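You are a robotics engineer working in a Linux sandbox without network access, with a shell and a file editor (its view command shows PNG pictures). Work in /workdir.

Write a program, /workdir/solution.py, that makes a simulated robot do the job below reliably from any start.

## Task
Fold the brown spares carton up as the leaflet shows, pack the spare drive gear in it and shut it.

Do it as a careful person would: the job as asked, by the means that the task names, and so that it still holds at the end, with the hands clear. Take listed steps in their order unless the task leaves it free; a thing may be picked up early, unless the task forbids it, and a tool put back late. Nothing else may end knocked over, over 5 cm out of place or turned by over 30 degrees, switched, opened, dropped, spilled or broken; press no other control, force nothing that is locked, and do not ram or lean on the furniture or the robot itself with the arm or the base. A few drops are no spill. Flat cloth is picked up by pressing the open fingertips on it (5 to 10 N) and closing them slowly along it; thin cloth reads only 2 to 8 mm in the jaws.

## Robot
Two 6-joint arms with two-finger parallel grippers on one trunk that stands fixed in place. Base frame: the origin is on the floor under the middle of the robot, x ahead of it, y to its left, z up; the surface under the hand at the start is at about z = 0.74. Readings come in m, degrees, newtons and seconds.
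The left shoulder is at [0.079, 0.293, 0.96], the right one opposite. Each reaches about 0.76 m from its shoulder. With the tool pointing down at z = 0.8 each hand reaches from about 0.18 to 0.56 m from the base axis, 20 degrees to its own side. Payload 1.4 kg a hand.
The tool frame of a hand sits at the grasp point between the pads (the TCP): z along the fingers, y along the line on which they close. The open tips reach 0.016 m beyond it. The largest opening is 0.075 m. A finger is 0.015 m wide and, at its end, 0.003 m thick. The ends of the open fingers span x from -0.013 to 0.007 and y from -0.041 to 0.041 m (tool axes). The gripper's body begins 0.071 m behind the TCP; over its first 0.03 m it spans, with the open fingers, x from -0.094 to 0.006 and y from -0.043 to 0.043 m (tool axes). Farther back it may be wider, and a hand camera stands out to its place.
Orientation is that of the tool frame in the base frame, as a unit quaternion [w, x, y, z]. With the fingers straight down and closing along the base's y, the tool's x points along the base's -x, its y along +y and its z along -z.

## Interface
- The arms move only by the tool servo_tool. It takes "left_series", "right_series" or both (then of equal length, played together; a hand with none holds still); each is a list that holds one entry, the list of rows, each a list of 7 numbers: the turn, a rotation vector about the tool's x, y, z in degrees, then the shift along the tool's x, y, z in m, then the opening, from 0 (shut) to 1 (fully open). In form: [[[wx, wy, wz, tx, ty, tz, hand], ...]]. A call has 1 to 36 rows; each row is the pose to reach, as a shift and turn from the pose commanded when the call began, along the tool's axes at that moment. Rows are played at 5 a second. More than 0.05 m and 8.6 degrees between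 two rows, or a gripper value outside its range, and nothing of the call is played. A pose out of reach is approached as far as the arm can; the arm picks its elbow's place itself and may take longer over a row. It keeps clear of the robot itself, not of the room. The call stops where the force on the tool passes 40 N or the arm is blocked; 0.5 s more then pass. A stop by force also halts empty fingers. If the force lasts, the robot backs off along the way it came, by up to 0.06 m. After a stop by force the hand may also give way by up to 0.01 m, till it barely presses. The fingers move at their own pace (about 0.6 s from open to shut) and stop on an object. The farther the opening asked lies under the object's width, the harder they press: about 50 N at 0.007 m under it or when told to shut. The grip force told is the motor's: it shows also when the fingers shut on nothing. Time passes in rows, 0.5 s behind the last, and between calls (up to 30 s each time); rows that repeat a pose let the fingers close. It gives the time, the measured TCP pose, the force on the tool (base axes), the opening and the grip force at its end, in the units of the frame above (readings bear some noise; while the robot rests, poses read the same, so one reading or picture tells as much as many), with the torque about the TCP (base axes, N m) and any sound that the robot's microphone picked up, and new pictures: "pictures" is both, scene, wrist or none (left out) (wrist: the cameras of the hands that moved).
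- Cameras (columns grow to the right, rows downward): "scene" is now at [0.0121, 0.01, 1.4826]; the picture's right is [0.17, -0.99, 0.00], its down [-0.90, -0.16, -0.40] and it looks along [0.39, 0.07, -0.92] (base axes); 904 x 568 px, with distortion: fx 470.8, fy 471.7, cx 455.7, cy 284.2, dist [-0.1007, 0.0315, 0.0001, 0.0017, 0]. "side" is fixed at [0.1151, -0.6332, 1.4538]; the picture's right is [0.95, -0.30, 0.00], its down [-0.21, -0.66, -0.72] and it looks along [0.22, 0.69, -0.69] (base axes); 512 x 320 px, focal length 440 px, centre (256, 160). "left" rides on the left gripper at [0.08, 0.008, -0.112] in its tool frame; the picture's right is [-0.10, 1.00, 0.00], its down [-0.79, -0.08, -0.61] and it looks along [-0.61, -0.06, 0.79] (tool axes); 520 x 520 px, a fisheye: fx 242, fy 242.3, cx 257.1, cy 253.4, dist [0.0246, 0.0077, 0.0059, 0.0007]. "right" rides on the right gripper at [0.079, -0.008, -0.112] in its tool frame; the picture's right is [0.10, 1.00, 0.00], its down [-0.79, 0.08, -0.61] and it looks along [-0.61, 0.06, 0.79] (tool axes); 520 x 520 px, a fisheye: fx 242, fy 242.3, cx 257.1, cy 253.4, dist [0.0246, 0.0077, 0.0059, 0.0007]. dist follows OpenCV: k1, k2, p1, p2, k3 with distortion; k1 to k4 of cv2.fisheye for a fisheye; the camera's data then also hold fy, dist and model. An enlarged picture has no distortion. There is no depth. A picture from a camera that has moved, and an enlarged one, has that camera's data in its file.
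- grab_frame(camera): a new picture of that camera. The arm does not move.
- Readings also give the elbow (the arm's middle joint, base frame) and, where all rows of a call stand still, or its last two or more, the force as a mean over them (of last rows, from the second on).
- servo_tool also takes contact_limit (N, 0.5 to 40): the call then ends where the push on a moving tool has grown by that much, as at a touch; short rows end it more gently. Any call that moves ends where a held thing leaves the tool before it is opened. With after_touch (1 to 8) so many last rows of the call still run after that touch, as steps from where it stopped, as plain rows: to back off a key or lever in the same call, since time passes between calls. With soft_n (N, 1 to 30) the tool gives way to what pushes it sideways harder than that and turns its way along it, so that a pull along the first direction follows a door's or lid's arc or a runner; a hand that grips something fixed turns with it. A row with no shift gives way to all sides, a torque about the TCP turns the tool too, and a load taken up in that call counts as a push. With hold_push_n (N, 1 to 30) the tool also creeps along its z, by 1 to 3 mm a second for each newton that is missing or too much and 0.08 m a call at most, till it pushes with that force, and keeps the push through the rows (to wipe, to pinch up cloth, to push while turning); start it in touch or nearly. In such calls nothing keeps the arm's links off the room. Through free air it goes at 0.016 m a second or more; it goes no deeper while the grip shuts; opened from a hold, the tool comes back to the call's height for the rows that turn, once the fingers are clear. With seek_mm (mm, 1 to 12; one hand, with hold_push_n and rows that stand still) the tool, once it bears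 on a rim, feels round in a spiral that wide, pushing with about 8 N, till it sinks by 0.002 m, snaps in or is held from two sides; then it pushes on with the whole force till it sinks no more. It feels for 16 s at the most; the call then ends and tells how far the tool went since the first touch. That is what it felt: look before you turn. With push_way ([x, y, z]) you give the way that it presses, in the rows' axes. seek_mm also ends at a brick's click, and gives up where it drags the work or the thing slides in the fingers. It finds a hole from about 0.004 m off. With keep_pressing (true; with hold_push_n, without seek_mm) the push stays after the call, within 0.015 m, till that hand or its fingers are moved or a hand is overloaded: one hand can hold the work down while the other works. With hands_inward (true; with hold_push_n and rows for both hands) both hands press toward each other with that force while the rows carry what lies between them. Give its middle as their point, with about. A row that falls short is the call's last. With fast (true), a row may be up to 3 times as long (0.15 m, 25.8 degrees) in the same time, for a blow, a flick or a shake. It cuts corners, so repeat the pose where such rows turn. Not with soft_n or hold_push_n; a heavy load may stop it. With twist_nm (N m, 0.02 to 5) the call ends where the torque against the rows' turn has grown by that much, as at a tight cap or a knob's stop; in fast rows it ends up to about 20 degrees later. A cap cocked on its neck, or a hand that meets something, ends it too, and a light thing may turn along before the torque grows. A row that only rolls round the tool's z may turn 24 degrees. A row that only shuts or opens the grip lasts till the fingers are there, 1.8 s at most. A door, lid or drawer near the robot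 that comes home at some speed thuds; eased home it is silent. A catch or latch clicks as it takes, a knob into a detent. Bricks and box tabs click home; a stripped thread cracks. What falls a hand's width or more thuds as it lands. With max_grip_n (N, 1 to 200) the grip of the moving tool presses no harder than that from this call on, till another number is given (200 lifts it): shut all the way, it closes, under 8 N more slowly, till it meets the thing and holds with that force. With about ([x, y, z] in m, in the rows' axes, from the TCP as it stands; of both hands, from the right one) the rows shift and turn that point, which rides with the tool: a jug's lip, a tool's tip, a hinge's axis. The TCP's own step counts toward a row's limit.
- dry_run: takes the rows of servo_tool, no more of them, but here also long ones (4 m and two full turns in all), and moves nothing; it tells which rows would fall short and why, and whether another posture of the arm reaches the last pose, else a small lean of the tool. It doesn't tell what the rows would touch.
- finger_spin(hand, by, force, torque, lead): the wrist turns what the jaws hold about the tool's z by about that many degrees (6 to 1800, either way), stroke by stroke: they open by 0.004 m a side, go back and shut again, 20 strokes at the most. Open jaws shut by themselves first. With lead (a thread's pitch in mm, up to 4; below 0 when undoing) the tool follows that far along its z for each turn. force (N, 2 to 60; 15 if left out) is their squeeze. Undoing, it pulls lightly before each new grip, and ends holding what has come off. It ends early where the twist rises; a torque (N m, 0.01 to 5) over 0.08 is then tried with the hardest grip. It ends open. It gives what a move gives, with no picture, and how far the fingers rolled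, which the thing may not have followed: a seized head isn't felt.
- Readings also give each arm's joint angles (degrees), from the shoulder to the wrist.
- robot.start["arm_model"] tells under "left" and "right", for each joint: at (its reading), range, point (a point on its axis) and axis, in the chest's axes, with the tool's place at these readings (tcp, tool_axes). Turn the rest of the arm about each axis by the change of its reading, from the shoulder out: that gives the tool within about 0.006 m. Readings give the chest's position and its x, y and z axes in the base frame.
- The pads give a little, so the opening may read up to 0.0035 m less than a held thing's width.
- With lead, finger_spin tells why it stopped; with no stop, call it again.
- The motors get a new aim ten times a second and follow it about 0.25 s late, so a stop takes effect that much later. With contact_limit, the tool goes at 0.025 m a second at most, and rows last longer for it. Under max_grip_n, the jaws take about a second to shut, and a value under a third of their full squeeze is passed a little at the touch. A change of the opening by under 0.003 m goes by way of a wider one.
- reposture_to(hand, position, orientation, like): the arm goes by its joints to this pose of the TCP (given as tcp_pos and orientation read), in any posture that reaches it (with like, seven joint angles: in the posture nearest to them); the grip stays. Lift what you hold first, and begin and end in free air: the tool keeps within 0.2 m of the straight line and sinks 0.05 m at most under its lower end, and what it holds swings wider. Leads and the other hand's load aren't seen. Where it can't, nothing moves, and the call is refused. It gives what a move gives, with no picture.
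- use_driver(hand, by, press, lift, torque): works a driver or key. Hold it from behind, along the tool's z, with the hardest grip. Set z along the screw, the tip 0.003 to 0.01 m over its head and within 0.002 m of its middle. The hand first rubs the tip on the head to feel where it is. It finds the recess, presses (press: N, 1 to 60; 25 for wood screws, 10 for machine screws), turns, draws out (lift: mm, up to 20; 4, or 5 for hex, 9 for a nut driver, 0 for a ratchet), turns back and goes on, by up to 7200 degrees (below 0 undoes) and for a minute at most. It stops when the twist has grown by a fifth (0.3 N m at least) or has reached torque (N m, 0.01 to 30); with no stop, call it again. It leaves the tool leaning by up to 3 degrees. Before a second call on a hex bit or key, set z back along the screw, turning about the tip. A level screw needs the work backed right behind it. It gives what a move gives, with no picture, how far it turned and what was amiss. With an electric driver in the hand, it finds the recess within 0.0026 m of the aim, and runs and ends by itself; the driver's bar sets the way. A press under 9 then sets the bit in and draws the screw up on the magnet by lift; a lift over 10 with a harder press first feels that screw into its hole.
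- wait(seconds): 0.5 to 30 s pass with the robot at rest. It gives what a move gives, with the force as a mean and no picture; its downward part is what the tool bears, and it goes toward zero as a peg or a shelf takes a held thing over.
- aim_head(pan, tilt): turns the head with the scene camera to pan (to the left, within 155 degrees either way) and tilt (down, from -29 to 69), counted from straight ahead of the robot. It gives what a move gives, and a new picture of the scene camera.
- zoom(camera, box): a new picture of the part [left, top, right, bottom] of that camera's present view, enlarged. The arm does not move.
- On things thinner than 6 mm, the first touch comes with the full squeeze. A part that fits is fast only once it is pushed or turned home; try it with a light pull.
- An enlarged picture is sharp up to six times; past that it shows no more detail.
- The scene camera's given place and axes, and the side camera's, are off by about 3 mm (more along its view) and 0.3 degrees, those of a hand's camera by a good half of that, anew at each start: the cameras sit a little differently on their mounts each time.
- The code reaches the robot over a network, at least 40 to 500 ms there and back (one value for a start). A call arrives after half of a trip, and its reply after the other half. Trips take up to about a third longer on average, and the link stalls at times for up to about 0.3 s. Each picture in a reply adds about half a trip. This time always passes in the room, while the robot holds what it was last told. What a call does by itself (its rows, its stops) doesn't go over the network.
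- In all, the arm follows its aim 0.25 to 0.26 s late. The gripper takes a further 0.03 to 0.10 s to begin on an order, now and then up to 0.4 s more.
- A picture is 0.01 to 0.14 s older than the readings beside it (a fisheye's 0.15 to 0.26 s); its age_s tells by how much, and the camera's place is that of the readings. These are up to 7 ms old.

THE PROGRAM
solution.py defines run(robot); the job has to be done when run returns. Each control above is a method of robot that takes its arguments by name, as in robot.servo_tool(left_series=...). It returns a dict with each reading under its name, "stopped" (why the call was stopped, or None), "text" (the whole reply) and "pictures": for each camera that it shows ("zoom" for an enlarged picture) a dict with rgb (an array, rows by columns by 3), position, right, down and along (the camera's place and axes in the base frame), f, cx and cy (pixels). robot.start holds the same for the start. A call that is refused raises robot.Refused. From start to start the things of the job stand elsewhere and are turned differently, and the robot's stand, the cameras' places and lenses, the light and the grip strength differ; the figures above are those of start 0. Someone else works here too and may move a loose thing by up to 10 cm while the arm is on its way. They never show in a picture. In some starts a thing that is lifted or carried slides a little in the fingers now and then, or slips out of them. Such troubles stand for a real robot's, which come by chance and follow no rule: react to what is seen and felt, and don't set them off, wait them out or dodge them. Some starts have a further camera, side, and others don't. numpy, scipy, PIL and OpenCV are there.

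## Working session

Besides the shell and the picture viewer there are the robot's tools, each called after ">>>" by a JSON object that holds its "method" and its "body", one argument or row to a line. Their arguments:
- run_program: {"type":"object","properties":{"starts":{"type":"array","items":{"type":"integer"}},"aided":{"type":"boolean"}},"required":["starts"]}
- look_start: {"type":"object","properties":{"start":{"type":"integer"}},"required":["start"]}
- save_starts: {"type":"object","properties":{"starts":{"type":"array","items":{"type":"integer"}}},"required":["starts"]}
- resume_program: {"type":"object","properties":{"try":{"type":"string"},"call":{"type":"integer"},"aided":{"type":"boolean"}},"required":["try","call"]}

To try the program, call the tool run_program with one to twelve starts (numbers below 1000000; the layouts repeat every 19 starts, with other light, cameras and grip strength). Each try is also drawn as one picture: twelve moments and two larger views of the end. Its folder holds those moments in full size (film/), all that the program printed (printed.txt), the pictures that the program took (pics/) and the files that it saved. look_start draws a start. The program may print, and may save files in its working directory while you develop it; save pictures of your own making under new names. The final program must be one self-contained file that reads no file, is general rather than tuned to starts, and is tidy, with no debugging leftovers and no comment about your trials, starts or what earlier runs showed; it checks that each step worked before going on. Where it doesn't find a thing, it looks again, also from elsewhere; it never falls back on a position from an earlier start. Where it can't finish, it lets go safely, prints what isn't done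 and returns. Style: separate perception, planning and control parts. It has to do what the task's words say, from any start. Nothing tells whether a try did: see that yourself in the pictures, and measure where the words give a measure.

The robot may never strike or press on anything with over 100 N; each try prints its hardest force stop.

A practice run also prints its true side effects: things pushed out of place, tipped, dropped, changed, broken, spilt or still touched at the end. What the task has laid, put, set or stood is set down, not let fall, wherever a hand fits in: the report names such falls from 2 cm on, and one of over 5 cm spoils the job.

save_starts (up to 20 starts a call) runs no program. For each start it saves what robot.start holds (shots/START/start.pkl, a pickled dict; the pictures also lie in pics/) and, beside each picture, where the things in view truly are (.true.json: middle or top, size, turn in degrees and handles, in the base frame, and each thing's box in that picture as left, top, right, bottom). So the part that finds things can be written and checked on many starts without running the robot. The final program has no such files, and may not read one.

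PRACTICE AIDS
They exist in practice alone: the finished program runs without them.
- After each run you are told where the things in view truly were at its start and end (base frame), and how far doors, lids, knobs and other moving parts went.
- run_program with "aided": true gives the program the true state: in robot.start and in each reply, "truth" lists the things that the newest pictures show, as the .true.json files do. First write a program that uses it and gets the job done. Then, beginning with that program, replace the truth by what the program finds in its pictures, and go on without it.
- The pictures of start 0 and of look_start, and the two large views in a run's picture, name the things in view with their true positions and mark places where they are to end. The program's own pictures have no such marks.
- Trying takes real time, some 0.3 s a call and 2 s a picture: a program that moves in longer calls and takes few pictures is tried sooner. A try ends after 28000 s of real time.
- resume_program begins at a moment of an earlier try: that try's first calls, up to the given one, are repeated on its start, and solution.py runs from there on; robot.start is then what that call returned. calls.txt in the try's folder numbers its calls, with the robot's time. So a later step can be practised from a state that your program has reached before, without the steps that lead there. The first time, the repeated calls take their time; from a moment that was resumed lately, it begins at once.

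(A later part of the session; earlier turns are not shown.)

```bash
cd /workdir && ls && wc -l src/*.py && cat src/a_geometry.py
```

```text
build.sh
dev
geo.py
mont.py
ov.py
pics
prof.py
runs
shots
solution.py
src
src_046
src_049
start0
state
top.py
  184 src/a_geometry.py
  344 src/b_perception.py
  382 src/c_control.py
  488 src/d_planning.py
  561 src/e_job.py
   81 src/z_harness.py
    1 src/zz_exp.py
 2041 total
"""Fold a mailer carton up from its flat blank, pack a gear in it and shut it.

Lengths are in mm, angles in degrees, forces in N; poses are 4 x 4 matrices.
The carton's own axes: origin under the middle of its floor, y towards the lid,
x across, z up.  The parts: geometry, perception, control, planning, the job.
"""
from collections import namedtuple
from contextlib import suppress
from itertools import product

import cv2
import numpy as np
from scipy.optimize import least_squares
from scipy.spatial.transform import Rotation

# ================================================================== geometry

X, Y, Z = np.eye(3)
TABLE = 740.0
CARD = 3.0
OPEN = 75.0
GEAR_HEIGHT, GEAR_RADIUS, HUB = 38.0, 29.5, 28.0


class Trouble(Exception):
    """A step of the job could not be done."""


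class Slipped(Trouble):
    """What the fingers held has left them."""


def require(condition, trouble):
    if not condition:
        raise Trouble(trouble)


def unit(vector):
    return vector / np.linalg.norm(vector, axis=-1, keepdims=True)


def cos_sin(angle):
    return np.cos(np.radians(angle)), np.sin(np.radians(angle))


def wrapped(angle):
    return (angle + 180) % 360 - 180


def rotation(vector):
    return cv2.Rodrigues(np.radians(np.asarray(vector, float)))[0]


def rotation_vector(matrix):
    return Rotation.from_matrix(matrix).as_rotvec(degrees=True)


def pose_of(axes=np.eye(3), place=(0, 0, 0)):
    pose = np.eye(4)
    pose[:3, :3], pose[:3, 3] = axes, place
    return pose


def turn_about(point, vector, shift=0.0):
    axes = rotation(vector)
    return pose_of(axes, point - axes @ point + shift)


def carried(pose, points):
    return np.asarray(points, float) @ pose[:3, :3].T + pose[:3, 3]


def difference(pose, base):
    """The shift and turn, in base axes, that lead from base to pose."""
    return np.r_[pose[:3, 3] - base[:3, 3], rotation_vector(pose[:3, :3] @ base[:3, :3].T)]


def nudged(pose, step):
    return pose_of(rotation(step[3:]) @ pose[:3, :3], pose[:3, 3] + step[:3])


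Panel = namedtuple('Panel', 'parent way crease outline')


def design_panels():
    """The blank: each panel's parent, the way it extends from it, its crease and outline."""
    def both_halves(half):
        return half + [(-x, y) for x, y in reversed(half)]

    panels = {
        'floor': (None, Y, 0, both_halves([(76.5, -61.5), (76.5, 61.5)])),
        'front wall': ('floor', -Y, 61.5, both_halves([(77.5, -116.6), (77.5, -61.5)])),
        'wall top': ('front wall', -Y, 116.6, both_halves([(73.5, -123.4), (73.5, -116.6)])),
        'inner wall': ('wall top', -Y, 123.4, both_halves([(70.5, -175.5), (73.5, -123.4)])),
        'back wall': ('floor', Y, 61.5, both_halves([(76.5, 61.5), (76.5, 116.6)])),
        'lid': ('back wall', Y, 116.6, both_halves([(72.3, 116.6), (72.3, 229.6)])),
        'flap': ('lid', Y, 229.6, both_halves([(67.5, 229.6), (56.5, 275.3)])),
    }
    side = [(76.5, -58.2), (131.5, -58.2), (131.5, 58.2), (76.5, 58.2)]
    ear = [(79, 58.2), (130, 58.2), (130, 97.5), (120, 117.3), (79, 117.3)]
    wing = [(72, 122.5), (81, 124), (91, 130), (100, 140.5), (109, 154.5), (119, 173),
            (119, 203.5), (72, 222)]
    for s in (1, -1):
        panels['side', s] = ('floor', s * X, 76.5, np.multiply(side, (s, 1)))
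        panels['front ear', s] = (('side', s), -Y, 58.2, np.multiply(ear, (s, -1)))
        panels['back ear', s] = (('side', s), Y, 58.2, np.multiply(ear, (s, 1)))
        panels['wing', s] = ('lid', s * X, 72.0, np.multiply(wing, (s, 1)))
    for name, (parent, way, crease, outline) in panels.items():
        outline = np.array(outline, float)
        if cv2.contourArea(outline.astype('f'), oriented=True) < 0:
            outline = outline[::-1]
        panels[name] = Panel(parent, way, crease, outline)
    return panels


PANELS = design_panels()


def lineage(name):
    return [] if name == 'floor' else lineage(PANELS[name].parent) + [name]


def sides_of(outline):
    """Start, direction, length and outward normal of each side of an outline."""
    run = np.roll(outline, -1, 0) - outline
    way = unit(run)
    return outline, way, np.linalg.norm(run, axis=1), way[:, ::-1] * (1, -1)


def within(outline, points, margin=0.0):
    start, _, _, normal = sides_of(outline)
    return (points[..., :2] @ normal.T - (start * normal).sum(1)).max(-1) < margin


def cut_edge(name, spacing=4.0):
    """Points along the cut edges of a panel, with their outward normals."""
    points, normals = [], []
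    for start, way, length, normal in zip(*sides_of(PANELS[name].outline)):
        count = max(1, round((length - 2) / spacing))
        points += [start + way * (1 + (length - 2) * (i + .5) / count) for i in range(count)]
        normals += [normal] * count
    points, normals = np.array(points), np.array(normals)
    keep = np.ones(len(points), bool)
    for other, panel in PANELS.items():
        if panel.parent == name or other == PANELS[name].parent:
            keep &= ~within(panel.outline, points, 1.5)
    if name == 'inner wall':
        tab = (normals[:, 1] < -.9) & (np.abs(np.abs(points[:, 0]) - 41.5) < 16.5)
        points[tab, 1] -= 2.8
    return np.c_[points, 0 * keep][keep], np.c_[normals, 0 * keep][keep]


CUT_EDGES = {name: cut_edge(name) for name in PANELS}


class Carton:
    """Where the carton lies (x, y, yaw) and how far each crease is folded."""

    def __init__(self, place, folds=None):
        self.place = np.array(place, float)
        self.folds = dict(folds or dict.fromkeys(PANELS, 0.0))

    def copy(self):
        return Carton(self.place, self.folds)

    @property
    def pose(self):
        return pose_of(rotation(Z * self.place[2]), (*self.place[:2], TABLE))

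    def panel_poses(self, base=None):
        """For each panel, the pose that takes its points from the flat blank to where they are."""
        poses = {None: self.pose if base is None else base}
        for name, panel in PANELS.items():
            point, axis = self.crease(name)
            poses[name] = poses[panel.parent] @ turn_about(point, axis * self.folds[name])
        del poses[None]
        return poses

    @staticmethod
    def crease(name):
        panel = PANELS[name]
        return panel.way * panel.crease + Z * CARD / 2, np.cross(panel.way, Z)
```

```bash
cd /workdir && cat src/c_control.py
```

```text
# =================================================================== control

JOINTS = [0, 1, 3, 4, 5, 6]
STIFFNESS = np.array([250, 330, 330, 20, 14, 10]) * 1e3      # N mm a radian
SINK = .07                                                  # mm a newton, unseen by the motors
USUAL_POSTURE = np.array([0, 15, 115, 50, 90, 0.0])
NO_LOAD = np.zeros(6)
BODY = 172                                                  # a hand stays this far ahead

# Where a hand is to be, how wide it is open, what force and torque it is to put on
# what it touches, and the fewest rows in which it gets there.
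Aim = namedtuple('Aim', 'pose width load rows', defaults=(NO_LOAD, 1))


def tool_reading(reading, name):
    w, *vector = reading[name + '_orientation']
    return pose_of(Rotation.from_quat([*vector, w]).as_matrix(),
                   np.multiply(reading[name + '_tcp_pos'], 1e3))


class Arm:
    """One arm: its kinematics, and how its true pose differs from the one that is read.

    The errors are an offset and a gain for each joint, and a shift of the base.
    """

    DOUBT = np.array([1, 1.5, 1.5, 3, 3, 4] + [.015] * 5 + [.003] + [1.5] * 3)
    SCATTER = np.array([.7] * 3 + [.2] * 3)

    def __init__(self, name, start):
        model = start['arm_model'][name]
        chest = pose_of(np.transpose(start['chest axes']), np.multiply(start['chest position'], 1e3))
        self.name, self.side = name, 1 if name == 'left' else -1
        self.zero, self.limits = np.array(model['at'])[JOINTS], np.array(model['range'])[JOINTS]
        self.points = carried(chest, np.array(model['point'])[JOINTS] * 1e3)
        self.axes = unit(np.array(model['axis'])[JOINTS] @ chest[:3, :3].T)
        axes = Rotation.from_matrix(np.transpose(model['tool_axes'])).as_matrix()
        self.tool = chest @ pose_of(axes, np.multiply(model['tcp'], 1e3))
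        self.errors = np.zeros(len(self.DOUBT))
        self.mount = np.linalg.inv(tool_reading(start, name)) @ camera_pose(start['pictures'][name])
        self.drawn_mount, self.brightest = self.mount, start['pictures'][name]['rgb'][..., 1]
        self.accept(start)

    def chain(self, joints):
        """The tool's pose and its Jacobian (mm and radians for each radian)."""
        pose, points, axes = np.eye(4), [], []
        for point, axis, angle in zip(self.points, self.axes, joints - self.zero):
            points.append(carried(pose, point))
            axes.append(pose[:3, :3] @ axis)
            pose = pose @ turn_about(point, axis * angle)
        pose = pose @ self.tool
        return pose, np.c_[np.cross(axes, pose[:3, 3] - points), axes].T

    def solve(self, pose, joints=None):
        """The joint angles for a pose, near the given ones; None if it is out of reach."""
        if joints is None:
            way = pose[:3, 3] - self.points[0]
            joints = np.r_[self.axes[0, 2] * np.degrees(np.arctan2(way[1], way[0])), USUAL_POSTURE[1:]]
            joints[5] = rotation_vector(self.chain(joints)[0][:3, :3].T @ pose[:3, :3]) @ (
                self.tool[:3, :3].T @ self.axes[5])
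        weight = np.array([1, 1, 1, 200, 200, 200])
        for _ in range(40):
            reached, jacobian = self.chain(joints)
            miss = difference(pose, reached)
            miss = np.r_[miss[:3], np.radians(miss[3:])] * weight
            if np.linalg.norm(miss) < .02:
                return np.r_[joints[:5], wrapped(joints[5])]
            jacobian = jacobian * weight[:, None]
            step = np.degrees(np.linalg.solve(jacobian.T @ jacobian + 10 * np.eye(6), jacobian.T @ miss))
            joints = joints + step * min(1, 20 / np.abs(step).max())
        return None

    def margin(self, joints):
        if joints is None:
            return -np.inf
        return np.minimum(joints - self.limits[:, 0], self.limits[:, 1] - joints).min()

    def bias(self, joints, errors=None):
        errors = self.errors if errors is None else errors
        return errors[:6] + errors[6:12] * (joints - USUAL_POSTURE)

    def true_pose(self, joints, errors=None):
        errors = self.errors if errors is None else errors
        pose = self.chain(joints + self.bias(joints, errors))[0]
        return nudged(pose, np.r_[errors[12:], 0, 0, 0])

    def joints_for(self, aim, near=None):
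        """The joint angles to command so that the soft arm truly is at the aim, with its load."""
        joints = self.solve(nudged(aim.pose, np.r_[-self.errors[12:], 0, 0, 0]), near)
        if joints is None:
            return None
        give = np.degrees(self.chain(joints)[1].T @ aim.load / STIFFNESS)
        return joints - self.bias(joints - self.bias(joints)) + give

    def read(self, reading):
        rough = np.array(reading[self.name + '_joint angles'])[JOINTS]
        exact = self.solve(tool_reading(reading, self.name), rough)
        self.joints = rough if exact is None else exact
        self.width = reading[self.name + '_width'] * 1e3
        self.felt = np.array(reading[self.name + '_force'])

    def accept(self, reading):
        """Take the pose that is read as the one commanded."""
        self.read(reading)
        self.commanded = self.joints
        self.aim = Aim(self.pose, min(self.width, OPEN))

    @property
    def pose(self):
        return self.true_pose(self.joints)

    def is_at(self, aim):
        return np.abs(difference(aim.pose, self.aim.pose)).max() < 1

    def correct(self, shift):
        """Take in that the hand truly is this far from where it was thought to be."""
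        self.errors[12:] += shift
        self.aim = self.aim._replace(pose=nudged(self.aim.pose, np.r_[shift, 0, 0, 0]))

    def line_to(self, aims, stride, twist):
        """Rows (joints, width) along straight lines through the aims."""
        rows, last, joints = [], self.aim, self.commanded
        for aim in aims:
            step = difference(aim.pose, last.pose)
            count = int(np.ceil(max(np.linalg.norm(step[:3]) / stride,
                                    np.linalg.norm(step[3:]) / twist, aim.rows) - 1e-6))
            for share in np.arange(1, count + 1) / count:
                between = Aim(nudged(last.pose, step * share), aim.width,
                              last.load + (aim.load - last.load) * share)
                joints = self.joints_for(between, joints)
                if self.margin(joints) < 0:
                    raise Trouble(f'the {self.name} hand cannot reach where it is needed')
                rows.append((joints, aim.width))
            last = aim
        return rows

    def swing_to(self, aim):
        """Rows that take the joints straight to an aim, bowed out where the robot's body is near."""
        goal = self.joints_for(aim)
        if self.margin(goal) < 0:
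            raise Trouble(f'the {self.name} hand cannot reach where it is needed')
        path = np.linspace(self.commanded, goal, 9)
        lacks = np.array([BODY + 12 - self.nearest(joints, aim.width) for joints in path])
        lacks -= np.linspace(max(lacks[0], 0), max(lacks[-1], 0), 9)
        if lacks.max() < 1:
            return [(goal, aim.width)]
        path = [self.solve(nudged(self.chain(joints)[0], np.r_[X * max(lack, 0), 0, 0, 0]), joints)
                for joints, lack in zip(path[1:], lacks[1:])]
        return [(joints, aim.width) for joints in path if joints is not None]

    def nearest(self, joints, width):
        """How near the hand comes to the robot's axis, straight ahead of it."""
        hand = [(x, y * (width / 2 + 26), -57) for x in (-70, 6) for y in (1, -1)]
        hand += [(x, y, -85) for x in (-94, 6) for y in (-43, 43)] + [(95, 0, -115)]
        return carried(self.chain(joints)[0], hand)[:, 0].min()

    def playable(self, rows):
        """The rows as (joints, pose to command, width), split where a step is too long."""
        result, joints, pose = [], self.commanded, self.chain(self.commanded)[0]
        for goal, width in rows:
            count = 1
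            while True:
                path = [joints + (goal - joints) * (i + 1) / count for i in range(count)]
                poses = [self.chain(between)[0] for between in path]
                steps = np.array([difference(b, a) for a, b in zip([pose] + poses, poses)])
                excess = max(np.linalg.norm(steps[:, :3], axis=1).max() / 48,
                             np.linalg.norm(steps[:, 3:], axis=1).max() / 8.3)
                if excess < 1:
                    break
                count = max(count + 1, int(count * excess))
            result += [(q, p, width) for q, p in zip(path, poses)]
            joints, pose = goal, poses[-1]
        return result

    def series(self, track):
        """As many rows of a track as fit in one call, in the robot's own form."""
        back, rows = np.linalg.inv(self.chain(self.commanded)[0]), []
        for _, pose, width in track:
            step = difference(back @ pose, np.eye(4))
            if np.linalg.norm(step[3:]) > 160:
                break
            rows.append(np.r_[step[3:], step[:3] / 1e3, np.clip(width / OPEN, 0, 1)].tolist())
        return rows


class Head:
    """The scene camera and the error of its given pose."""

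    DOUBT = np.array([4.0] * 3 + [.35] * 3)
    SCATTER = np.array([.3] * 3 + [.02] * 3)
    mount = np.eye(4)

    def __init__(self):
        self.errors = np.zeros(6)

    def true_pose(self, given, errors=None):
        return nudged(given, self.errors if errors is None else errors)


# What an observer read, where its camera truly was in the carton's axes, how sure
# that is, and which of the carton's resting places it belongs to.
Sighting = namedtuple('Sighting', 'observer reading camera weight epoch')


def calibrate(observers, sightings, places):
    """Find the observers' errors and the carton's places that explain the sightings best."""
    ends = np.cumsum([len(observer.DOUBT) for observer in observers])
    doubt = np.concatenate([observer.DOUBT for observer in observers] + [(20, 20, 5)] * len(places))
    base = np.r_[np.zeros(ends[-1]), np.ravel(places)]

    def misses(scaled):
        *errors, moved = np.split(base + scaled * doubt, ends)
        result = [scaled]
        for seen in sightings:
            camera = Carton(moved.reshape(-1, 3)[seen.epoch]).pose @ seen.camera
            believed = seen.observer.true_pose(seen.reading, errors[observers.index(seen.observer)])
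            result.append(seen.weight @ difference(camera @ np.linalg.inv(seen.observer.mount), believed))
        return np.concatenate(result)

    start = np.r_[np.concatenate([o.errors / o.DOUBT for o in observers]), np.zeros(3 * len(places))]
    best = least_squares(misses, start, loss='soft_l1', f_scale=2.5, max_nfev=7)
    *errors, moved = np.split(base + best.x * doubt, ends)
    for observer, found in zip(observers, errors):
        observer.errors = found
    say('misses', np.abs(best.fun[len(doubt):].reshape(-1, 6)).max(1))
    return list(moved.reshape(-1, 3))


class Rig:
    """The two arms and the cameras, moved and read in true coordinates."""

    def __init__(self, robot):
        self.robot, self.reading, self.clicks = robot, robot.start, 0
        self.left, self.right = (Arm(name, robot.start) for name in ('left', 'right'))
        self.arms, self.head = (self.left, self.right), Head()
        self.scene = robot.start['pictures']['scene']

    def note(self, reading):
        self.reading = reading
        self.clicks += sum(line.count('click') for line in reading['text'].splitlines() if 'heard' in line)
        for arm in self.arms:
            arm.read(reading)

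    def wait(self, seconds):
        self.note(self.robot.wait(seconds=seconds))

    def play(self, rows, aims, settle=0, **options):
        tracks = {arm: arm.playable(track) for arm, track in rows.items()}
        length = max(map(len, tracks.values())) + settle
        tracks = {arm: track + track[-1:] * (length - len(track)) for arm, track in tracks.items()}
        done = 0
        while done < length:
            series = {arm: arm.series(track[done:done + 36]) for arm, track in tracks.items()}
            count = min(map(len, series.values()))
            done += count
            asked = {key: value for key, value in options.items() if key != 'pictures' or done == length}
            try:
                self.note(self.robot.servo_tool(
                    **{arm.name + '_series': [rows[:count]] for arm, rows in series.items()}, **asked))
            except self.robot.Refused as refusal:
                raise Trouble(f'a move was refused ({refusal})') from refusal
            if self.reading['stopped'] or 'short by' in self.reading['text']:
                self.cut_short(tracks)
            for arm, track in tracks.items():
                arm.commanded = track[done - 1][0]
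                arm.aim = aims[arm] if done == length else Aim(arm.true_pose(arm.commanded), track[done - 1][2])

    def cut_short(self, moving):
        """A stop makes both hands rest where they are: take that in, and tell what happened."""
        stop = self.reading['stopped']
        for arm in self.arms if stop else moving:
            arm.accept(self.reading)
        if 'left the tool' in str(stop):
            raise Slipped('a thing slipped out of the fingers')
        raise Trouble('a move was cut short')

    def move(self, paths, stride=30, twist=7.5, **options):
        """Take each hand along straight lines through its aims."""
        self.play({arm: arm.line_to(aims, stride, twist) for arm, aims in paths.items()},
                  {arm: aims[-1] for arm, aims in paths.items()}, **options)

    def swing(self, aims, **options):
        """Take each hand to its aim by its joints, through free air."""
        self.play({arm: arm.swing_to(aim) for arm, aim in aims.items()}, aims, **options)

    def work(self, arm, aims):
        """Go through the aims one by one, also where card slides out from between the fingers."""
        other = self.right if arm is self.left else self.left
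        hold = other.aim._replace(rows=1)
        for aim in aims:
            for _ in range(4):
                with suppress(Slipped):
                    self.move({arm: [aim], other: [hold]})
                    break
            say('worked', tipinfo(JOB[0].site, arm))

    def park(self, arms=None):
        aims = {arm: parking(arm) for arm in arms or self.arms if not arm.is_at(parking(arm))}
        if aims:
            self.swing(aims, settle=1)

    def withdraw(self, arm, height=85):
        rest = raised(arm.aim, 2)._replace(rows=2)
        self.move({arm: [rest, drawn_back(rest, height)]})

    def lower(self, arm):
        """Bring what a hand holds down until it rests on something."""
        depth = arm.pose[2, 3] - TABLE - 30
        with suppress(Trouble):
            self.move({arm: [raised(arm.aim, -depth, 0)]}, stride=5, contact_limit=10)

    def let_go(self):
        """Open both hands a little and draw them back, whatever they were at."""
        for arm in sorted(self.arms, key=lambda arm: np.abs(arm.aim.load).sum()):
            here = Aim(arm.pose, min(arm.width + 18, OPEN), rows=4)
            if not arm.is_at(parking(arm)):
                for away in ways_out(here):
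                    with suppress(Trouble):
                        self.move({arm: [raised(Aim(arm.pose, here.width), 1)._replace(rows=4), away]})
                        break

    def feel_for(self, aims):
        """Lower fingertips to aims that lie on a surface, and take its height as they find it."""
        self.move({arm: [raised(aim, 7)] for arm, aim in aims.items()})
        free = {arm: arm.felt[2] for arm in aims}
        seeking = list(aims)
        for depth in (2.5, 5.5, 8.5, 12):
            self.move({arm: [raised(aims[arm], -depth)] for arm in seeking}, stride=6)
            for arm in list(seeking):
                push = arm.felt[2] - free[arm]
                above = lowest_tip(arm.pose, arm.width)[2] - lowest_tip(aims[arm].pose, aims[arm].width)[2]
                if push > 3 and above > 1 - depth:
                    arm.correct(-Z * (above + SINK * push))
                    say('touch', arm.name, round(above + SINK * push, 1), round(push, 1))
                    seeking.remove(arm)
            if not seeking:
                return
        raise Trouble('the table is not where it was seen')

    def hand_view(self, arm, doubt=(1.0, .25)):
        """The picture of a hand's camera that came with the last move."""
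        picture = self.reading['pictures'][arm.name]
        return View(picture, arm.pose @ arm.mount, arm.pose[:3, 3], doubt)

    def scene_view(self, picture, doubt=(.5, .05)):
        pose = self.head.true_pose(camera_pose(picture))
        return View(picture, pose, pose[:3, 3], doubt)

    def turn_head(self, pan):
        self.scene = self.robot.aim_head(pan=pan, tilt=66)['pictures']['scene']

    def look(self):
        self.scene = self.robot.grab_frame(camera='scene')['pictures']['scene']
        return self.scene_view(self.scene)

    def look_closely(self, point, span):
        """An enlarged picture of the scene camera, about span wide around a point."""
        view = self.scene_view(self.scene)
        size = np.array(view.red.shape[::-1])
        half = size / size[0] * span / 2 * view.focal[0] / np.linalg.norm(point - view.pose[:3, 3])
        middle = np.clip(view.project(point), half, size - half)
        box = [int(v) for v in np.r_[middle - half, middle + half]]
        return self.scene_view(self.robot.zoom(camera='scene', box=box)['pictures']['zoom'])

    def seek(self, finder, what):
        """What the finder makes out in the scene; the head looks to both sides if need be."""
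        for pan in (0, 30, -30):
            if pan:
                self.turn_head(pan)
            found = finder(self.look())
            if pan:
                self.turn_head(0)
            if found is not None:
                return found
        raise Trouble(f'{what} is not to be seen')

    def check_mount(self, arm):
        """Correct the place of a hand's camera with a picture taken with the fingers open."""
        picture = self.reading['pictures'][arm.name]
        arm.brightest = np.maximum(arm.brightest, picture['rgb'][..., 1])
        shift = camera_shift(View(picture, arm.drawn_mount, None, (0, 0)), arm.brightest.astype('f'))
        arm.mount = nudged(arm.drawn_mount, np.r_[shift, 0, 0, 0])
```

```bash
cd /workdir && cat src/d_planning.py
```

```text
# ================================================================== planning

TIP = 15.5
FRICTION = .45
FRONT_CREASES = ['front wall', 'wall top', 'inner wall']
LID_CREASES = ['back wall', 'lid', 'flap', ('wing', 1), ('wing', -1)]


def attitude(camera, lean=(0, 0)):
    """A hand's axes: its camera towards this bearing, its wrist leaning so far to x and y."""
    up = unit(np.r_[np.tan(np.radians(lean)), 1])
    axis = np.cross(Z, up)
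    tilt = np.degrees(np.arccos(up[2])) / max(np.linalg.norm(axis), 1e-9)
    return rotation(axis * tilt) @ rotation(Z * camera) @ np.diag([1.0, -1, -1])


def looking(eye, target, bearing):
    """The pose of a camera at eye that looks at target, the picture's top towards bearing."""
    along = unit(target - eye)
    right = unit(np.cross(along, np.r_[cos_sin(bearing), 0]))
    return pose_of(np.c_[right, np.cross(along, right), along], eye)


class Site:
    """The carton's axes as the plans use them: x always towards the robot.

    With the lid on the robot's left these are mirrored, and the arms swap parts.
    """

    def __init__(self, carton):
        self.near = 1 if cos_sin(carton.place[2])[0] < 0 else -1
        self.pose = carton.pose @ np.diag([self.near, 1, 1, 1])

    def named(self, name):
        """The carton's name for a panel that is named by its side in the site."""
        return name if isinstance(name, str) else (name[0], name[1] * self.near)

    def hand(self, pose):
        return self.pose @ pose @ np.diag([1, self.near, 1, 1])

    def aim(self, tip, axes, width, finger=None, force=(0, 0, 0), rows=1):
        """The aim that has a fingertip's lowest pad corner at tip.

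        finger says to which side that finger lies; without it tip is between the two.
        """
        side = 0 if finger is None else np.sign(axes[:, 1] @ finger)
        corner = .5 - 5 * np.clip(axes[2, 0] / .1, -1, 1)
        pose = self.hand(pose_of(axes, tip - axes @ (corner, side * width / 2, TIP)))
        force = self.pose[:3, :3] @ force
        return Aim(pose, width, np.r_[force, np.cross(carried(self.pose, tip) - pose[:3, 3], force)], rows)

    def local(self, point):
        return carried(np.linalg.inv(self.pose), point)


def panel_pose(name, folds):
    """Where a panel is in the site's axes with these creases folded."""
    return Carton((0, 0, 0), {**dict.fromkeys(PANELS, 0), **folds}).panel_poses(np.eye(4))[name]


def raised(aim, height, width=None):
    return Aim(nudged(aim.pose, np.r_[Z * height, 0, 0, 0]), aim.width if width is None else width)


def drawn_back(aim, height):
    """The aim raised by this height, leaning half as far as the hand does."""
    way = Z - aim.pose[:3, 2]
    return Aim(nudged(aim.pose, np.r_[way * height / way[2], 0, 0, 0]), aim.width)


def ways_out(aim):
    """Aims that take a hand up and out of the work, the gentlest first."""
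    up = raised(aim, 75)
    upright = 25 * np.cross(aim.pose[:3, 2], -Z)
    others = [np.r_[0, 0, 0, upright], np.r_[40 * X, upright], np.r_[-40 * X, 0, 0, 0]]
    return [drawn_back(aim, 80), up] + [Aim(nudged(up.pose, step), aim.width) for step in others] + [aim]


def lowest_tip(pose, width):
    corners = [(x, y * (width / 2 + thick), TIP) for x in (-4.5, 5.5) for y in (1, -1) for thick in (0, 2)]
    corners = carried(pose, corners)
    return corners[corners[:, 2].argmin()]


def parking(arm):
    axes = attitude(180 + 45 * arm.side, (0, 0))
    return Aim(pose_of(axes, (270, 430 * arm.side, TABLE + 170)), OPEN)


def towards_base(arm, point):
    way = arm.points[0] - point
    return np.degrees(np.arctan2(way[1], way[0]))


def hovering_aim(arm, place, turn, least_lean):
    """The most upright open hand at this place, leaning towards its base as far as needed."""
    bearing = towards_base(arm, place)
    for lean in np.arange(least_lean, 46, 5):
        aim = Aim(pose_of(attitude(bearing + turn, lean * np.array(cos_sin(bearing))), place), OPEN)
        if is_possible(arm, aim):
            return aim
    return None


def is_possible(arm, aim):
    """Whether the arm reaches the aim at ease and clear of the robot's body."""
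    joints = arm.joints_for(aim)
    return arm.margin(joints) > 5 and joints[2] > 30 and arm.nearest(joints, aim.width) > BODY


def first_postures(carton, arms):
    """Two postures in which the hands' cameras see the blank, wherever it lies."""
    middle = carried(carton.pose, Y * 50)
    postures = []
    for turn, lean in ((70, 0), (-70, 15)):
        aims = {}
        for arm in arms:
            for away in range(140, 400, 40):
                tip = np.array([np.clip(middle[0], 300, 350), middle[1] + arm.side * away, TABLE + 120])
                aims[arm] = hovering_aim(arm, tip, turn * arm.side, lean)
                if aims[arm]:
                    break
        postures.append({arm: aim for arm, aim in aims.items() if aim})
    return postures


def work_postures(site, front, back):
    """Postures over the blank that are like those in which the hands will fold it."""
    return [{back: site.aim((x, y + 30, 90), attitude(camera - 15, lean), OPEN),
             front: site.aim((x, -y, 90), attitude(15 - camera, np.multiply(lean, (1, -1))), OPEN)}
            for x, y, camera, lean in ((-30, 120, 145, (-10, 10)), (0, 130, 90, (0, 0)), (30, 110, 0, (5, 20)),
                                       (-60, 100, 90, (-12, 25)), (20, 120, -40, (-15, 15)))]


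# Places on the blank's flat middle where the front and the back hand can drag it.
DRAG_SPOTS = [[(x, y) for y in ys for x in (0, 35, -35, -60)] for ys in ((-125, -75), (165, 135))]


def drag_aim(place, spot, stance, press=0.0, way=(0, 0)):
    """The aim that presses shut fingertips on the blank and pulls it this way against its friction."""
    site, (camera, *lean) = Site(Carton(place)), stance
    force = press * np.r_[FRICTION * site.pose[:2, :2].T @ way, -1]
    return site.aim((*spot, CARD - SINK * press), attitude(camera, lean), 0, None, force, 2)


def drag_plan(place, goal, arms):
    """How the front and the back arm drag the blank towards the goal: its places, the spots, the stances."""
    step = np.r_[goal[:2] - place[:2], wrapped(goal[2] - place[2])]
    travel = np.linalg.norm(step[:2]) + 3 * abs(step[2])
    leans = ((0, 0), (-12, 0), (10, 5), (-22, 0), (20, 10), (30, 20))

    def stance_at(arm, at, spot, camera):
        options = [(camera, x, y * np.sign(spot[1])) for x, y in leans]
        return next((stance for stance in options if all(
            is_possible(arm, raised(drag_aim(at, spot, stance), height)) for height in (0, 85))), None)

    def part_of(arm, spots, places):
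        for spot, camera in product(spots, (0, 180)):
            ends = [stance_at(arm, at, spot, camera) for at in (places[0], places[-1])]
            if all(ends):
                return spot, np.linspace(*ends, len(places))
        return None

    for length in min(1.1 * travel + 3, 220) * np.array([1, .6, .3]):
        places = np.linspace(place, place + step * length / travel, 2 + int(length / 50))
        plan = {arm: part_of(arm, spots, places) for arm, spots in zip(arms, DRAG_SPOTS)}
        if all(plan.values()):
            return places, plan
    raise Trouble('the blank lies where the hands cannot take it')


class Hinge:
    """A place along a crease, in the site's axes, for fingers that fold its panel."""

    def __init__(self, point, way, up=Z):
        self.point, self.way, self.up = np.array(point, float), way, up

    def axes(self, angle):
        """The way along the panel and the way that it is folded on, at this angle."""
        cos, sin = cos_sin(angle)
        return cos * self.way + sin * self.up, cos * self.up - sin * self.way

    def outside(self, angle, radius, clear=0.0):
        along, onward = self.axes(angle)
        return self.point + along * radius - onward * (CARD / 2 + clear)


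class Pinch:
    """One hand starts a fold on the table.

    One fingertip presses the card down behind the crease, the other pad takes the
    panel by its edge, and the hand tilts about the first.
    """

    CLEAR = 9
    LEVEL = -3.8
    PRESS = 23

    def __init__(self, site, hinge, span, behind, camera):
        self.site, self.hinge, self.span, self.behind, self.camera = site, hinge, span + behind, behind, camera

    def at(self, tilt, gap, press=0.0, rows=1):
        way = self.hinge.way
        axes = rotation(np.cross(way, Z) * tilt) @ attitude(self.camera)
        heel = self.hinge.point - way * (self.behind + 3) + Z * (CARD / 2 - SINK * press)
        return self.site.aim(heel, axes, gap + 6, -way, -Z * press, rows)._replace(width=gap)

    def touching(self):
        return self.at(-2.4, self.span + self.CLEAR)

    def pressing(self):
        return self.at(self.LEVEL, self.span + self.CLEAR, self.PRESS, 3)

    def shut(self, gap, tilts):
        return [self.at(tilt, gap, self.PRESS)._replace(width=gap - 9) for tilt in tilts]

    def release(self, tilt, gap):
        return [self.at(tilt, gap + 3, 6, 2), raised(self.at(tilt, gap + self.CLEAR), 3),
                raised(self.at(tilt / 2, OPEN), 14), raised(self.touching(), 85, OPEN)]


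class Scoop:
    """The stroke with which one pad takes a half-raised panel by its edge and bends it over."""

    def __init__(self, site, hinge, length, moment, axes, width=40):
        self.site, self.hinge, self.length, self.moment = site, hinge, length, moment
        self.axes, self.width = axes, width

    def at(self, angle, overlap, share=1.0, clear=0.0):
        """The pad reaches so far past the panel's edge; once the panel is upright, its tip bears on it."""
        along, onward = self.hinge.axes(angle)
        if angle < 90:
            tip = self.hinge.outside(angle, self.length) - Z * overlap + self.hinge.way * (clear - overlap / 20)
            force = self.moment / self.length * onward - np.interp(angle, (30, 70), (4, 0)) * along
        else:
            tip = self.hinge.outside(angle, self.length - overlap, clear)
            force = self.moment / (self.length - overlap) * onward
        return self.site.aim(tip, self.axes, self.width, self.hinge.way, share * force)

    def overlap(self, rest):
        return min(18, self.length * cos_sin(rest)[1] - 3)

    def ready(self, rest):
        return self.at(rest, self.overlap(rest), 0, 10)

    def bend(self, rest, top):
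        first = self.overlap(rest)
        angles = np.linspace(rest, top, round((top - rest) / 11))
        return ([self.at(rest, first, .3), self.at(rest, first)]
                + [self.at(angle, np.interp(angle, (55, 85), (first, 18))) for angle in angles])

    def release(self, top):
        path = [self.at(angle, 18, 0) for angle in np.linspace(top - 10, 55, 6)]
        return path + [raised(path[-1], 70)]


class Clamp:
    """A panel's edge between the pads; the hand turns with it and steadies the panel that it hangs on.

    On the flat blank the fingertips are at tip, the wrist lies towards back and the camera towards camera.
    """

    def __init__(self, site, name, folds, tip, back, camera):
        self.site, self.name, self.folds = site, name, folds
        self.back = np.r_[back, 0]
        across = np.cross(Z, self.back)
        across *= np.sign(across[:2] @ camera)
        self.pose = pose_of(np.c_[across, np.cross(across, self.back), -self.back],
                            np.r_[tip, CARD / 2] + self.back * TIP)

    def at(self, angle, width, out=0.0):
        local = nudged(self.pose, np.r_[self.back * out, 0, 0, 0])
        return Aim(self.site.hand(panel_pose(self.name, {**self.folds, self.name: angle}) @ local), width)

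    def turn(self, start, stop):
        return [self.at(angle, 0) for angle in np.linspace(start, stop, 2 + int(abs(stop - start) / 7.4))[1:]]


def ear_clamp(site, s, end, outward):
    """The grip on an ear's top edge, the hand's camera looking out along the ear or back along it."""
    cos, sin = cos_sin(15 if outward else 0)
    return Clamp(site, ('front ear' if end < 0 else 'back ear', s), {('side', s): 88},
                 (s * 109, end * (106 if outward else 101)), (s * cos, end * sin), (0, end if outward else -end))


def wing_clamp(site, s, folds, outward):
    """The grip on a wing's upper edge, the hand's camera looking out along the wing or back along it."""
    cos, sin = cos_sin(10 if s > 0 else 3)
    return Clamp(site, ('wing', s), folds, (s * 107, 192), (s * sin, cos), (s if outward else -s, 0))


def flap_clamp(site, folds):
    cos, sin = cos_sin(28)
    return Clamp(site, 'flap', folds, (20, 253), (sin, cos), (1, 0))


def wall_grip(site, width, height=30.0, lean=0.0):
    """The grip on the finished front wall, by which the tray is held and moved."""
    return site.aim((10, -58.1, height), attitude(0, (lean, 0)), width)


def length_of(name):
    panel = PANELS[name]
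    return (panel.outline @ panel.way[:2]).max() - panel.crease


def hinge_of(name, folds):
    panel = PANELS[name]
    pose = panel_pose(panel.parent, folds)
    return Hinge(carried(pose, Carton.crease(name)[0] + X * 10), pose[:3, :3] @ panel.way, pose[:3, 2])


class Push:
    """Shut fingers push on the outside of the panels at the front (end -1) or at the back (end 1).

    The hand leans outward, so that the back of its upper finger is a ramp for a panel's edge.
    """

    def __init__(self, site, end):
        self.site, self.end = site, end

    def at(self, corner, lean, force=(0, 0)):
        """The aim that has the outer corner of the upper fingertip there."""
        cos, sin = cos_sin(lean)
        return self.site.aim(corner - 3 * np.array([0, -self.end * cos, sin]), attitude(0, (0, self.end * lean)),
                             0, -self.end * Y, (0, -self.end * force[0], force[1]), 2)

    def under(self, name, folds, overlap, lean, push, clear=0.0):
        """The fingers reach so far past the far edge of a panel."""
        hinge, angle, length = hinge_of(name, folds), folds[name], length_of(name)
        along, onward = hinge.axes(angle)
        cos, sin = cos_sin(lean - np.interp(overlap, (27, 60), (10.5, 17)))
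        ramp = np.array([0, self.end * sin, cos])
        if ramp @ onward > 0:
            corner = hinge.outside(angle, length) - overlap * ramp
            onward = unit(np.array([0, -self.end * cos, sin]) + onward / 2)
        else:
            corner = hinge.outside(angle, length - overlap)
        return self.at(corner + self.end * Y * clear, lean, (-self.end * push * onward[1], push * onward[2]))

    def on_face(self, name, folds, radius, lean, push, extra=(0, 0), clear=0.0):
        """The upper fingertip bears on a panel so far from its crease, with an extra force inward and up."""
        hinge = hinge_of(name, folds)
        force = push * hinge.axes(folds[name])[1]
        return self.at(hinge.outside(folds[name], radius, clear), lean,
                       np.add((-self.end * force[1], force[2]), extra))

    def lift(self, wall, name, folds, push, flex):
        """Get under the raised last panel and carry it up until the wall stands; the creases flex so much."""
        edge = hinge_of(name, folds).outside(folds[name], length_of(name))[2]
        first, start = np.clip((edge - 7.5) / .77, 5, 14), folds[wall]
        path = [self.under(name, folds, first, 50, 0, 16), self.under(name, folds, first, 50, push)]
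        for angle in np.linspace(start + 8, 90, 11):
            bent = {other: folds[other] + turn * min(1, (angle - start) / 16) for other, turn in flex.items()}
            path.append(self.under(name, {**folds, **bent, wall: angle}, np.interp(angle, (8, 40), (first, 14)),
                                   np.interp(angle, (45, 90), (50, 38)), push))
        return path

    def ease_off(self, wall, name, folds):
        """Let the wall spring back onto the fingers, and leave it."""
        return [self.under(name, {**folds, wall: angle}, 14, 45, 0, clear)
                for angle, clear in ((80, 0), (65, 0), (50, 0), (48, 50))]


class Roll:
    """Half-open fingers roll the inner wall over: the inner one turns it, the outer one steadies the front wall.

    The narrow strip on the wall's top only bends when the push comes close to it.
    """

    def __init__(self, site, folds):
        self.site, self.rest = site, np.array([folds[name] for name in FRONT_CREASES])

    def at(self, corner, lean, force, width=24, finger=Y):
        """The aim that has a pad's corner at this y and z, with a force inward and up."""
        return self.site.aim(np.r_[10, corner], attitude(0, (0, -lean)), width, finger, (0, *force), 2)

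    def poke(self, angles, lean, push, inward=0.0, clear=0.0):
        hinge = hinge_of('inner wall', dict(zip(FRONT_CREASES, angles)))
        force = push * hinge.axes(angles[2])[1] + inward * Y
        return self.at(hinge.outside(angles[2], 12, clear)[1:], lean, force[1:])

    def stand(self):
        """Bring the front wall upright again: by the inner wall or, if that has gone over, by the outer pad."""
        wall, top, inner = self.rest
        if top + inner < 65:
            return ([self.poke(self.rest, 55, push, 0, clear) for push, clear in ((0, 36), (0, 10), (1.5, 0))]
                    + [self.poke((angle, top + 3, inner + 3), 52, 2.7) for angle in np.linspace(wall, 90, 6)[1:]])
        hinge = hinge_of('front wall', {})
        steps = [(wall, 0, 30), (wall, 0, 8)] + [(angle, 4, 0) for angle in np.linspace(wall, 90, 6)]
        return [self.at(hinge.outside(angle, 47, clear)[1:], 47, push * hinge.axes(angle)[1][1:], 64, -Y)
                for angle, push, clear in steps] + [self.at((-63, 49), 35, (4, 0), 28, -Y)]

    def turn_top(self):
        _, top, inner = self.rest
        if top + inner >= 65:
            return [self.at((-39.5, 55), 12, (5, -9))]
        return [self.poke((90, angle, inner + 14), lean, 11, inward)._replace(rows=3)
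                for angle, lean, inward in ((14, 48, 0), (30, 36, 0), (46, 24, 1), (62, 12, 2), (78, 3, 3)) if angle > top]

    def wipe(self):
        return [self.at((y, z), 0, force, width) for y, z, width, force in (
            (-39, 45, 24, (2, -12)), (-39, 30, 24, (3, -8)), (-45, 22, 18, (3, -4)), (-53, 21, 10, (2, -2)))]


class Closing:
    """The lid's way down: the back hand pushes the lid, the front hand steers its flap in."""

    REACH = 53

    def __init__(self, site, folds):
        self.behind, self.before, self.folds = Push(site, 1), Push(site, -1), folds

    def lid(self, angle, push=0.0, extra=(0, 0)):
        return self.behind.on_face('lid', {'back wall': 90, 'lid': angle}, self.REACH, 42, push, extra)

    def flap(self, lid, angle, push, radius=33, clear=0.0):
        return self.before.on_face('flap', {'back wall': 90, 'lid': lid, 'flap': angle}, radius, 45, push, clear=clear)

    def wall_up(self):
        """Reach far under the lid and raise the back wall by it."""
        wall, slack, overlap = self.folds['back wall'], self.folds['lid'], length_of('lid') - self.REACH
        path = [self.behind.under('lid', self.folds, reach, 55, push, clear)
                for reach, push, clear in ((14, 0, 38), (overlap, 0, 16), (overlap, 1, 0))]
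        return path + [self.behind.under('lid', {'back wall': rise, 'lid': slack + 8}, overlap, lean, 2)
                       for rise, lean in np.linspace((wall, 57), (90, 45), 8)[1:]]

    def wings_in(self):
        """Tip the lid until its wings are between the sides."""
        angles = [angle for angle in range(18, 49, 6) if angle > self.folds['lid'] + 10]
        return [self.lid(angle, 3.6, (1, -1)) for angle in angles + [54]] + [self.lid(54, 0, (1.2, -4))]

    def to_flap(self):
        return [self.flap(54, self.folds['flap'], 0, clear=clear) for clear in (22, 3)]

    def tuck(self):
        """Paths for the front and the back hand that bend the flap in and lower its edge behind the wall."""
        steps = [(56, self.folds['flap'] + 8, 3, 33, (1.2, -3))]
        steps += [(56, angle, 5.2, 33, (5.5, -3)) for angle in (87, 99, 110)]
        steps += [(lid, 108, 5.2, radius, (5.5, -4.5)) for lid, radius in ((63, 30), (69, 25), (75, 17))]
        return ([self.flap(*step[:4])._replace(rows=4) for step in steps],
                [self.lid(step[0], 0, step[4])._replace(rows=4) for step in steps])

    def home(self):
        return [self.lid(angle, 0, (2.5, -3.5))._replace(rows=3) for angle in (79, 84, 88)]


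def gear_aim(spot, height, bearing, lean, width):
    """The pads on the gear's hub, with the gear's underside so high over the table."""
    axes = attitude(bearing, lean * np.array(cos_sin(bearing)))
    return Aim(pose_of(axes, np.r_[spot, TABLE + height + 28.5] - axes @ (-2, 0, 6)), width)


def carrying_heights(carton, spots):
    """How high the gear must be at each spot for it and the hand to clear the carton."""
    points = np.concatenate([carried(pose, np.c_[side, 0 * side[:, 0]])
                             for name, pose in carton.panel_poses().items()
                             for side in np.linspace(PANELS[name].outline, np.roll(PANELS[name].outline, 1, 0), 12)])
    away = np.linalg.norm(spots[:, None] - points[:, :2], axis=2)
    return np.maximum((points[:, 2] - TABLE + np.interp(away, (70, 71, 125, 126), (20, -75, -75, -999))).max(1), 14)


def gear_plan(arm, carton, spot, goal):
    """The hand's bearing and lean at the gear, and the path on which it carries the gear over the goal."""
    count = 2 + int(np.linalg.norm(goal - spot) / 20)
    spots = np.linspace(spot, goal, count)
    heights = carrying_heights(carton, spots)
    for lean in range(0, 41, 5):
        for turn in (0, 30, -30, 60, -60):
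            bearing = 180 + wrapped(towards_base(arm, np.r_[spot, 0]) + turn - 180)
            path = [gear_aim(*step, lean, 0) for step in zip(spots, heights, np.linspace(bearing, 180, count))]
            ends = [gear_aim(at, height, way, lean, 55) for at, way in ((spot, bearing), (goal, 180)) for height in (0, 90)]
            if all(is_possible(arm, aim) for aim in ends + path[::2]):
                return bearing, lean, path
    raise Trouble('the gear is out of reach')


def is_in_the_way(spot):
    """Whether the gear stands where the carton is folded or the hands work."""
    return spot[0] < np.interp(abs(spot[1]), (150, 195), (505, 465))


def free_spot(view):
    """A bare place on the table, beyond the hands' work, for the gear to wait."""
    around = np.c_[np.transpose(cos_sin(np.arange(0, 360, 15))), np.zeros(24)] * np.reshape((15, 40, 60), (3, 1, 1))
    spots = np.array([(490, y) for y in (310, 270, 350, 230)], float)
    bare = [sampled(view.table, view.project(around + (*spot, TABLE))).mean() for spot in spots]
    return spots[np.argmax(np.minimum(bare, .95))]
```

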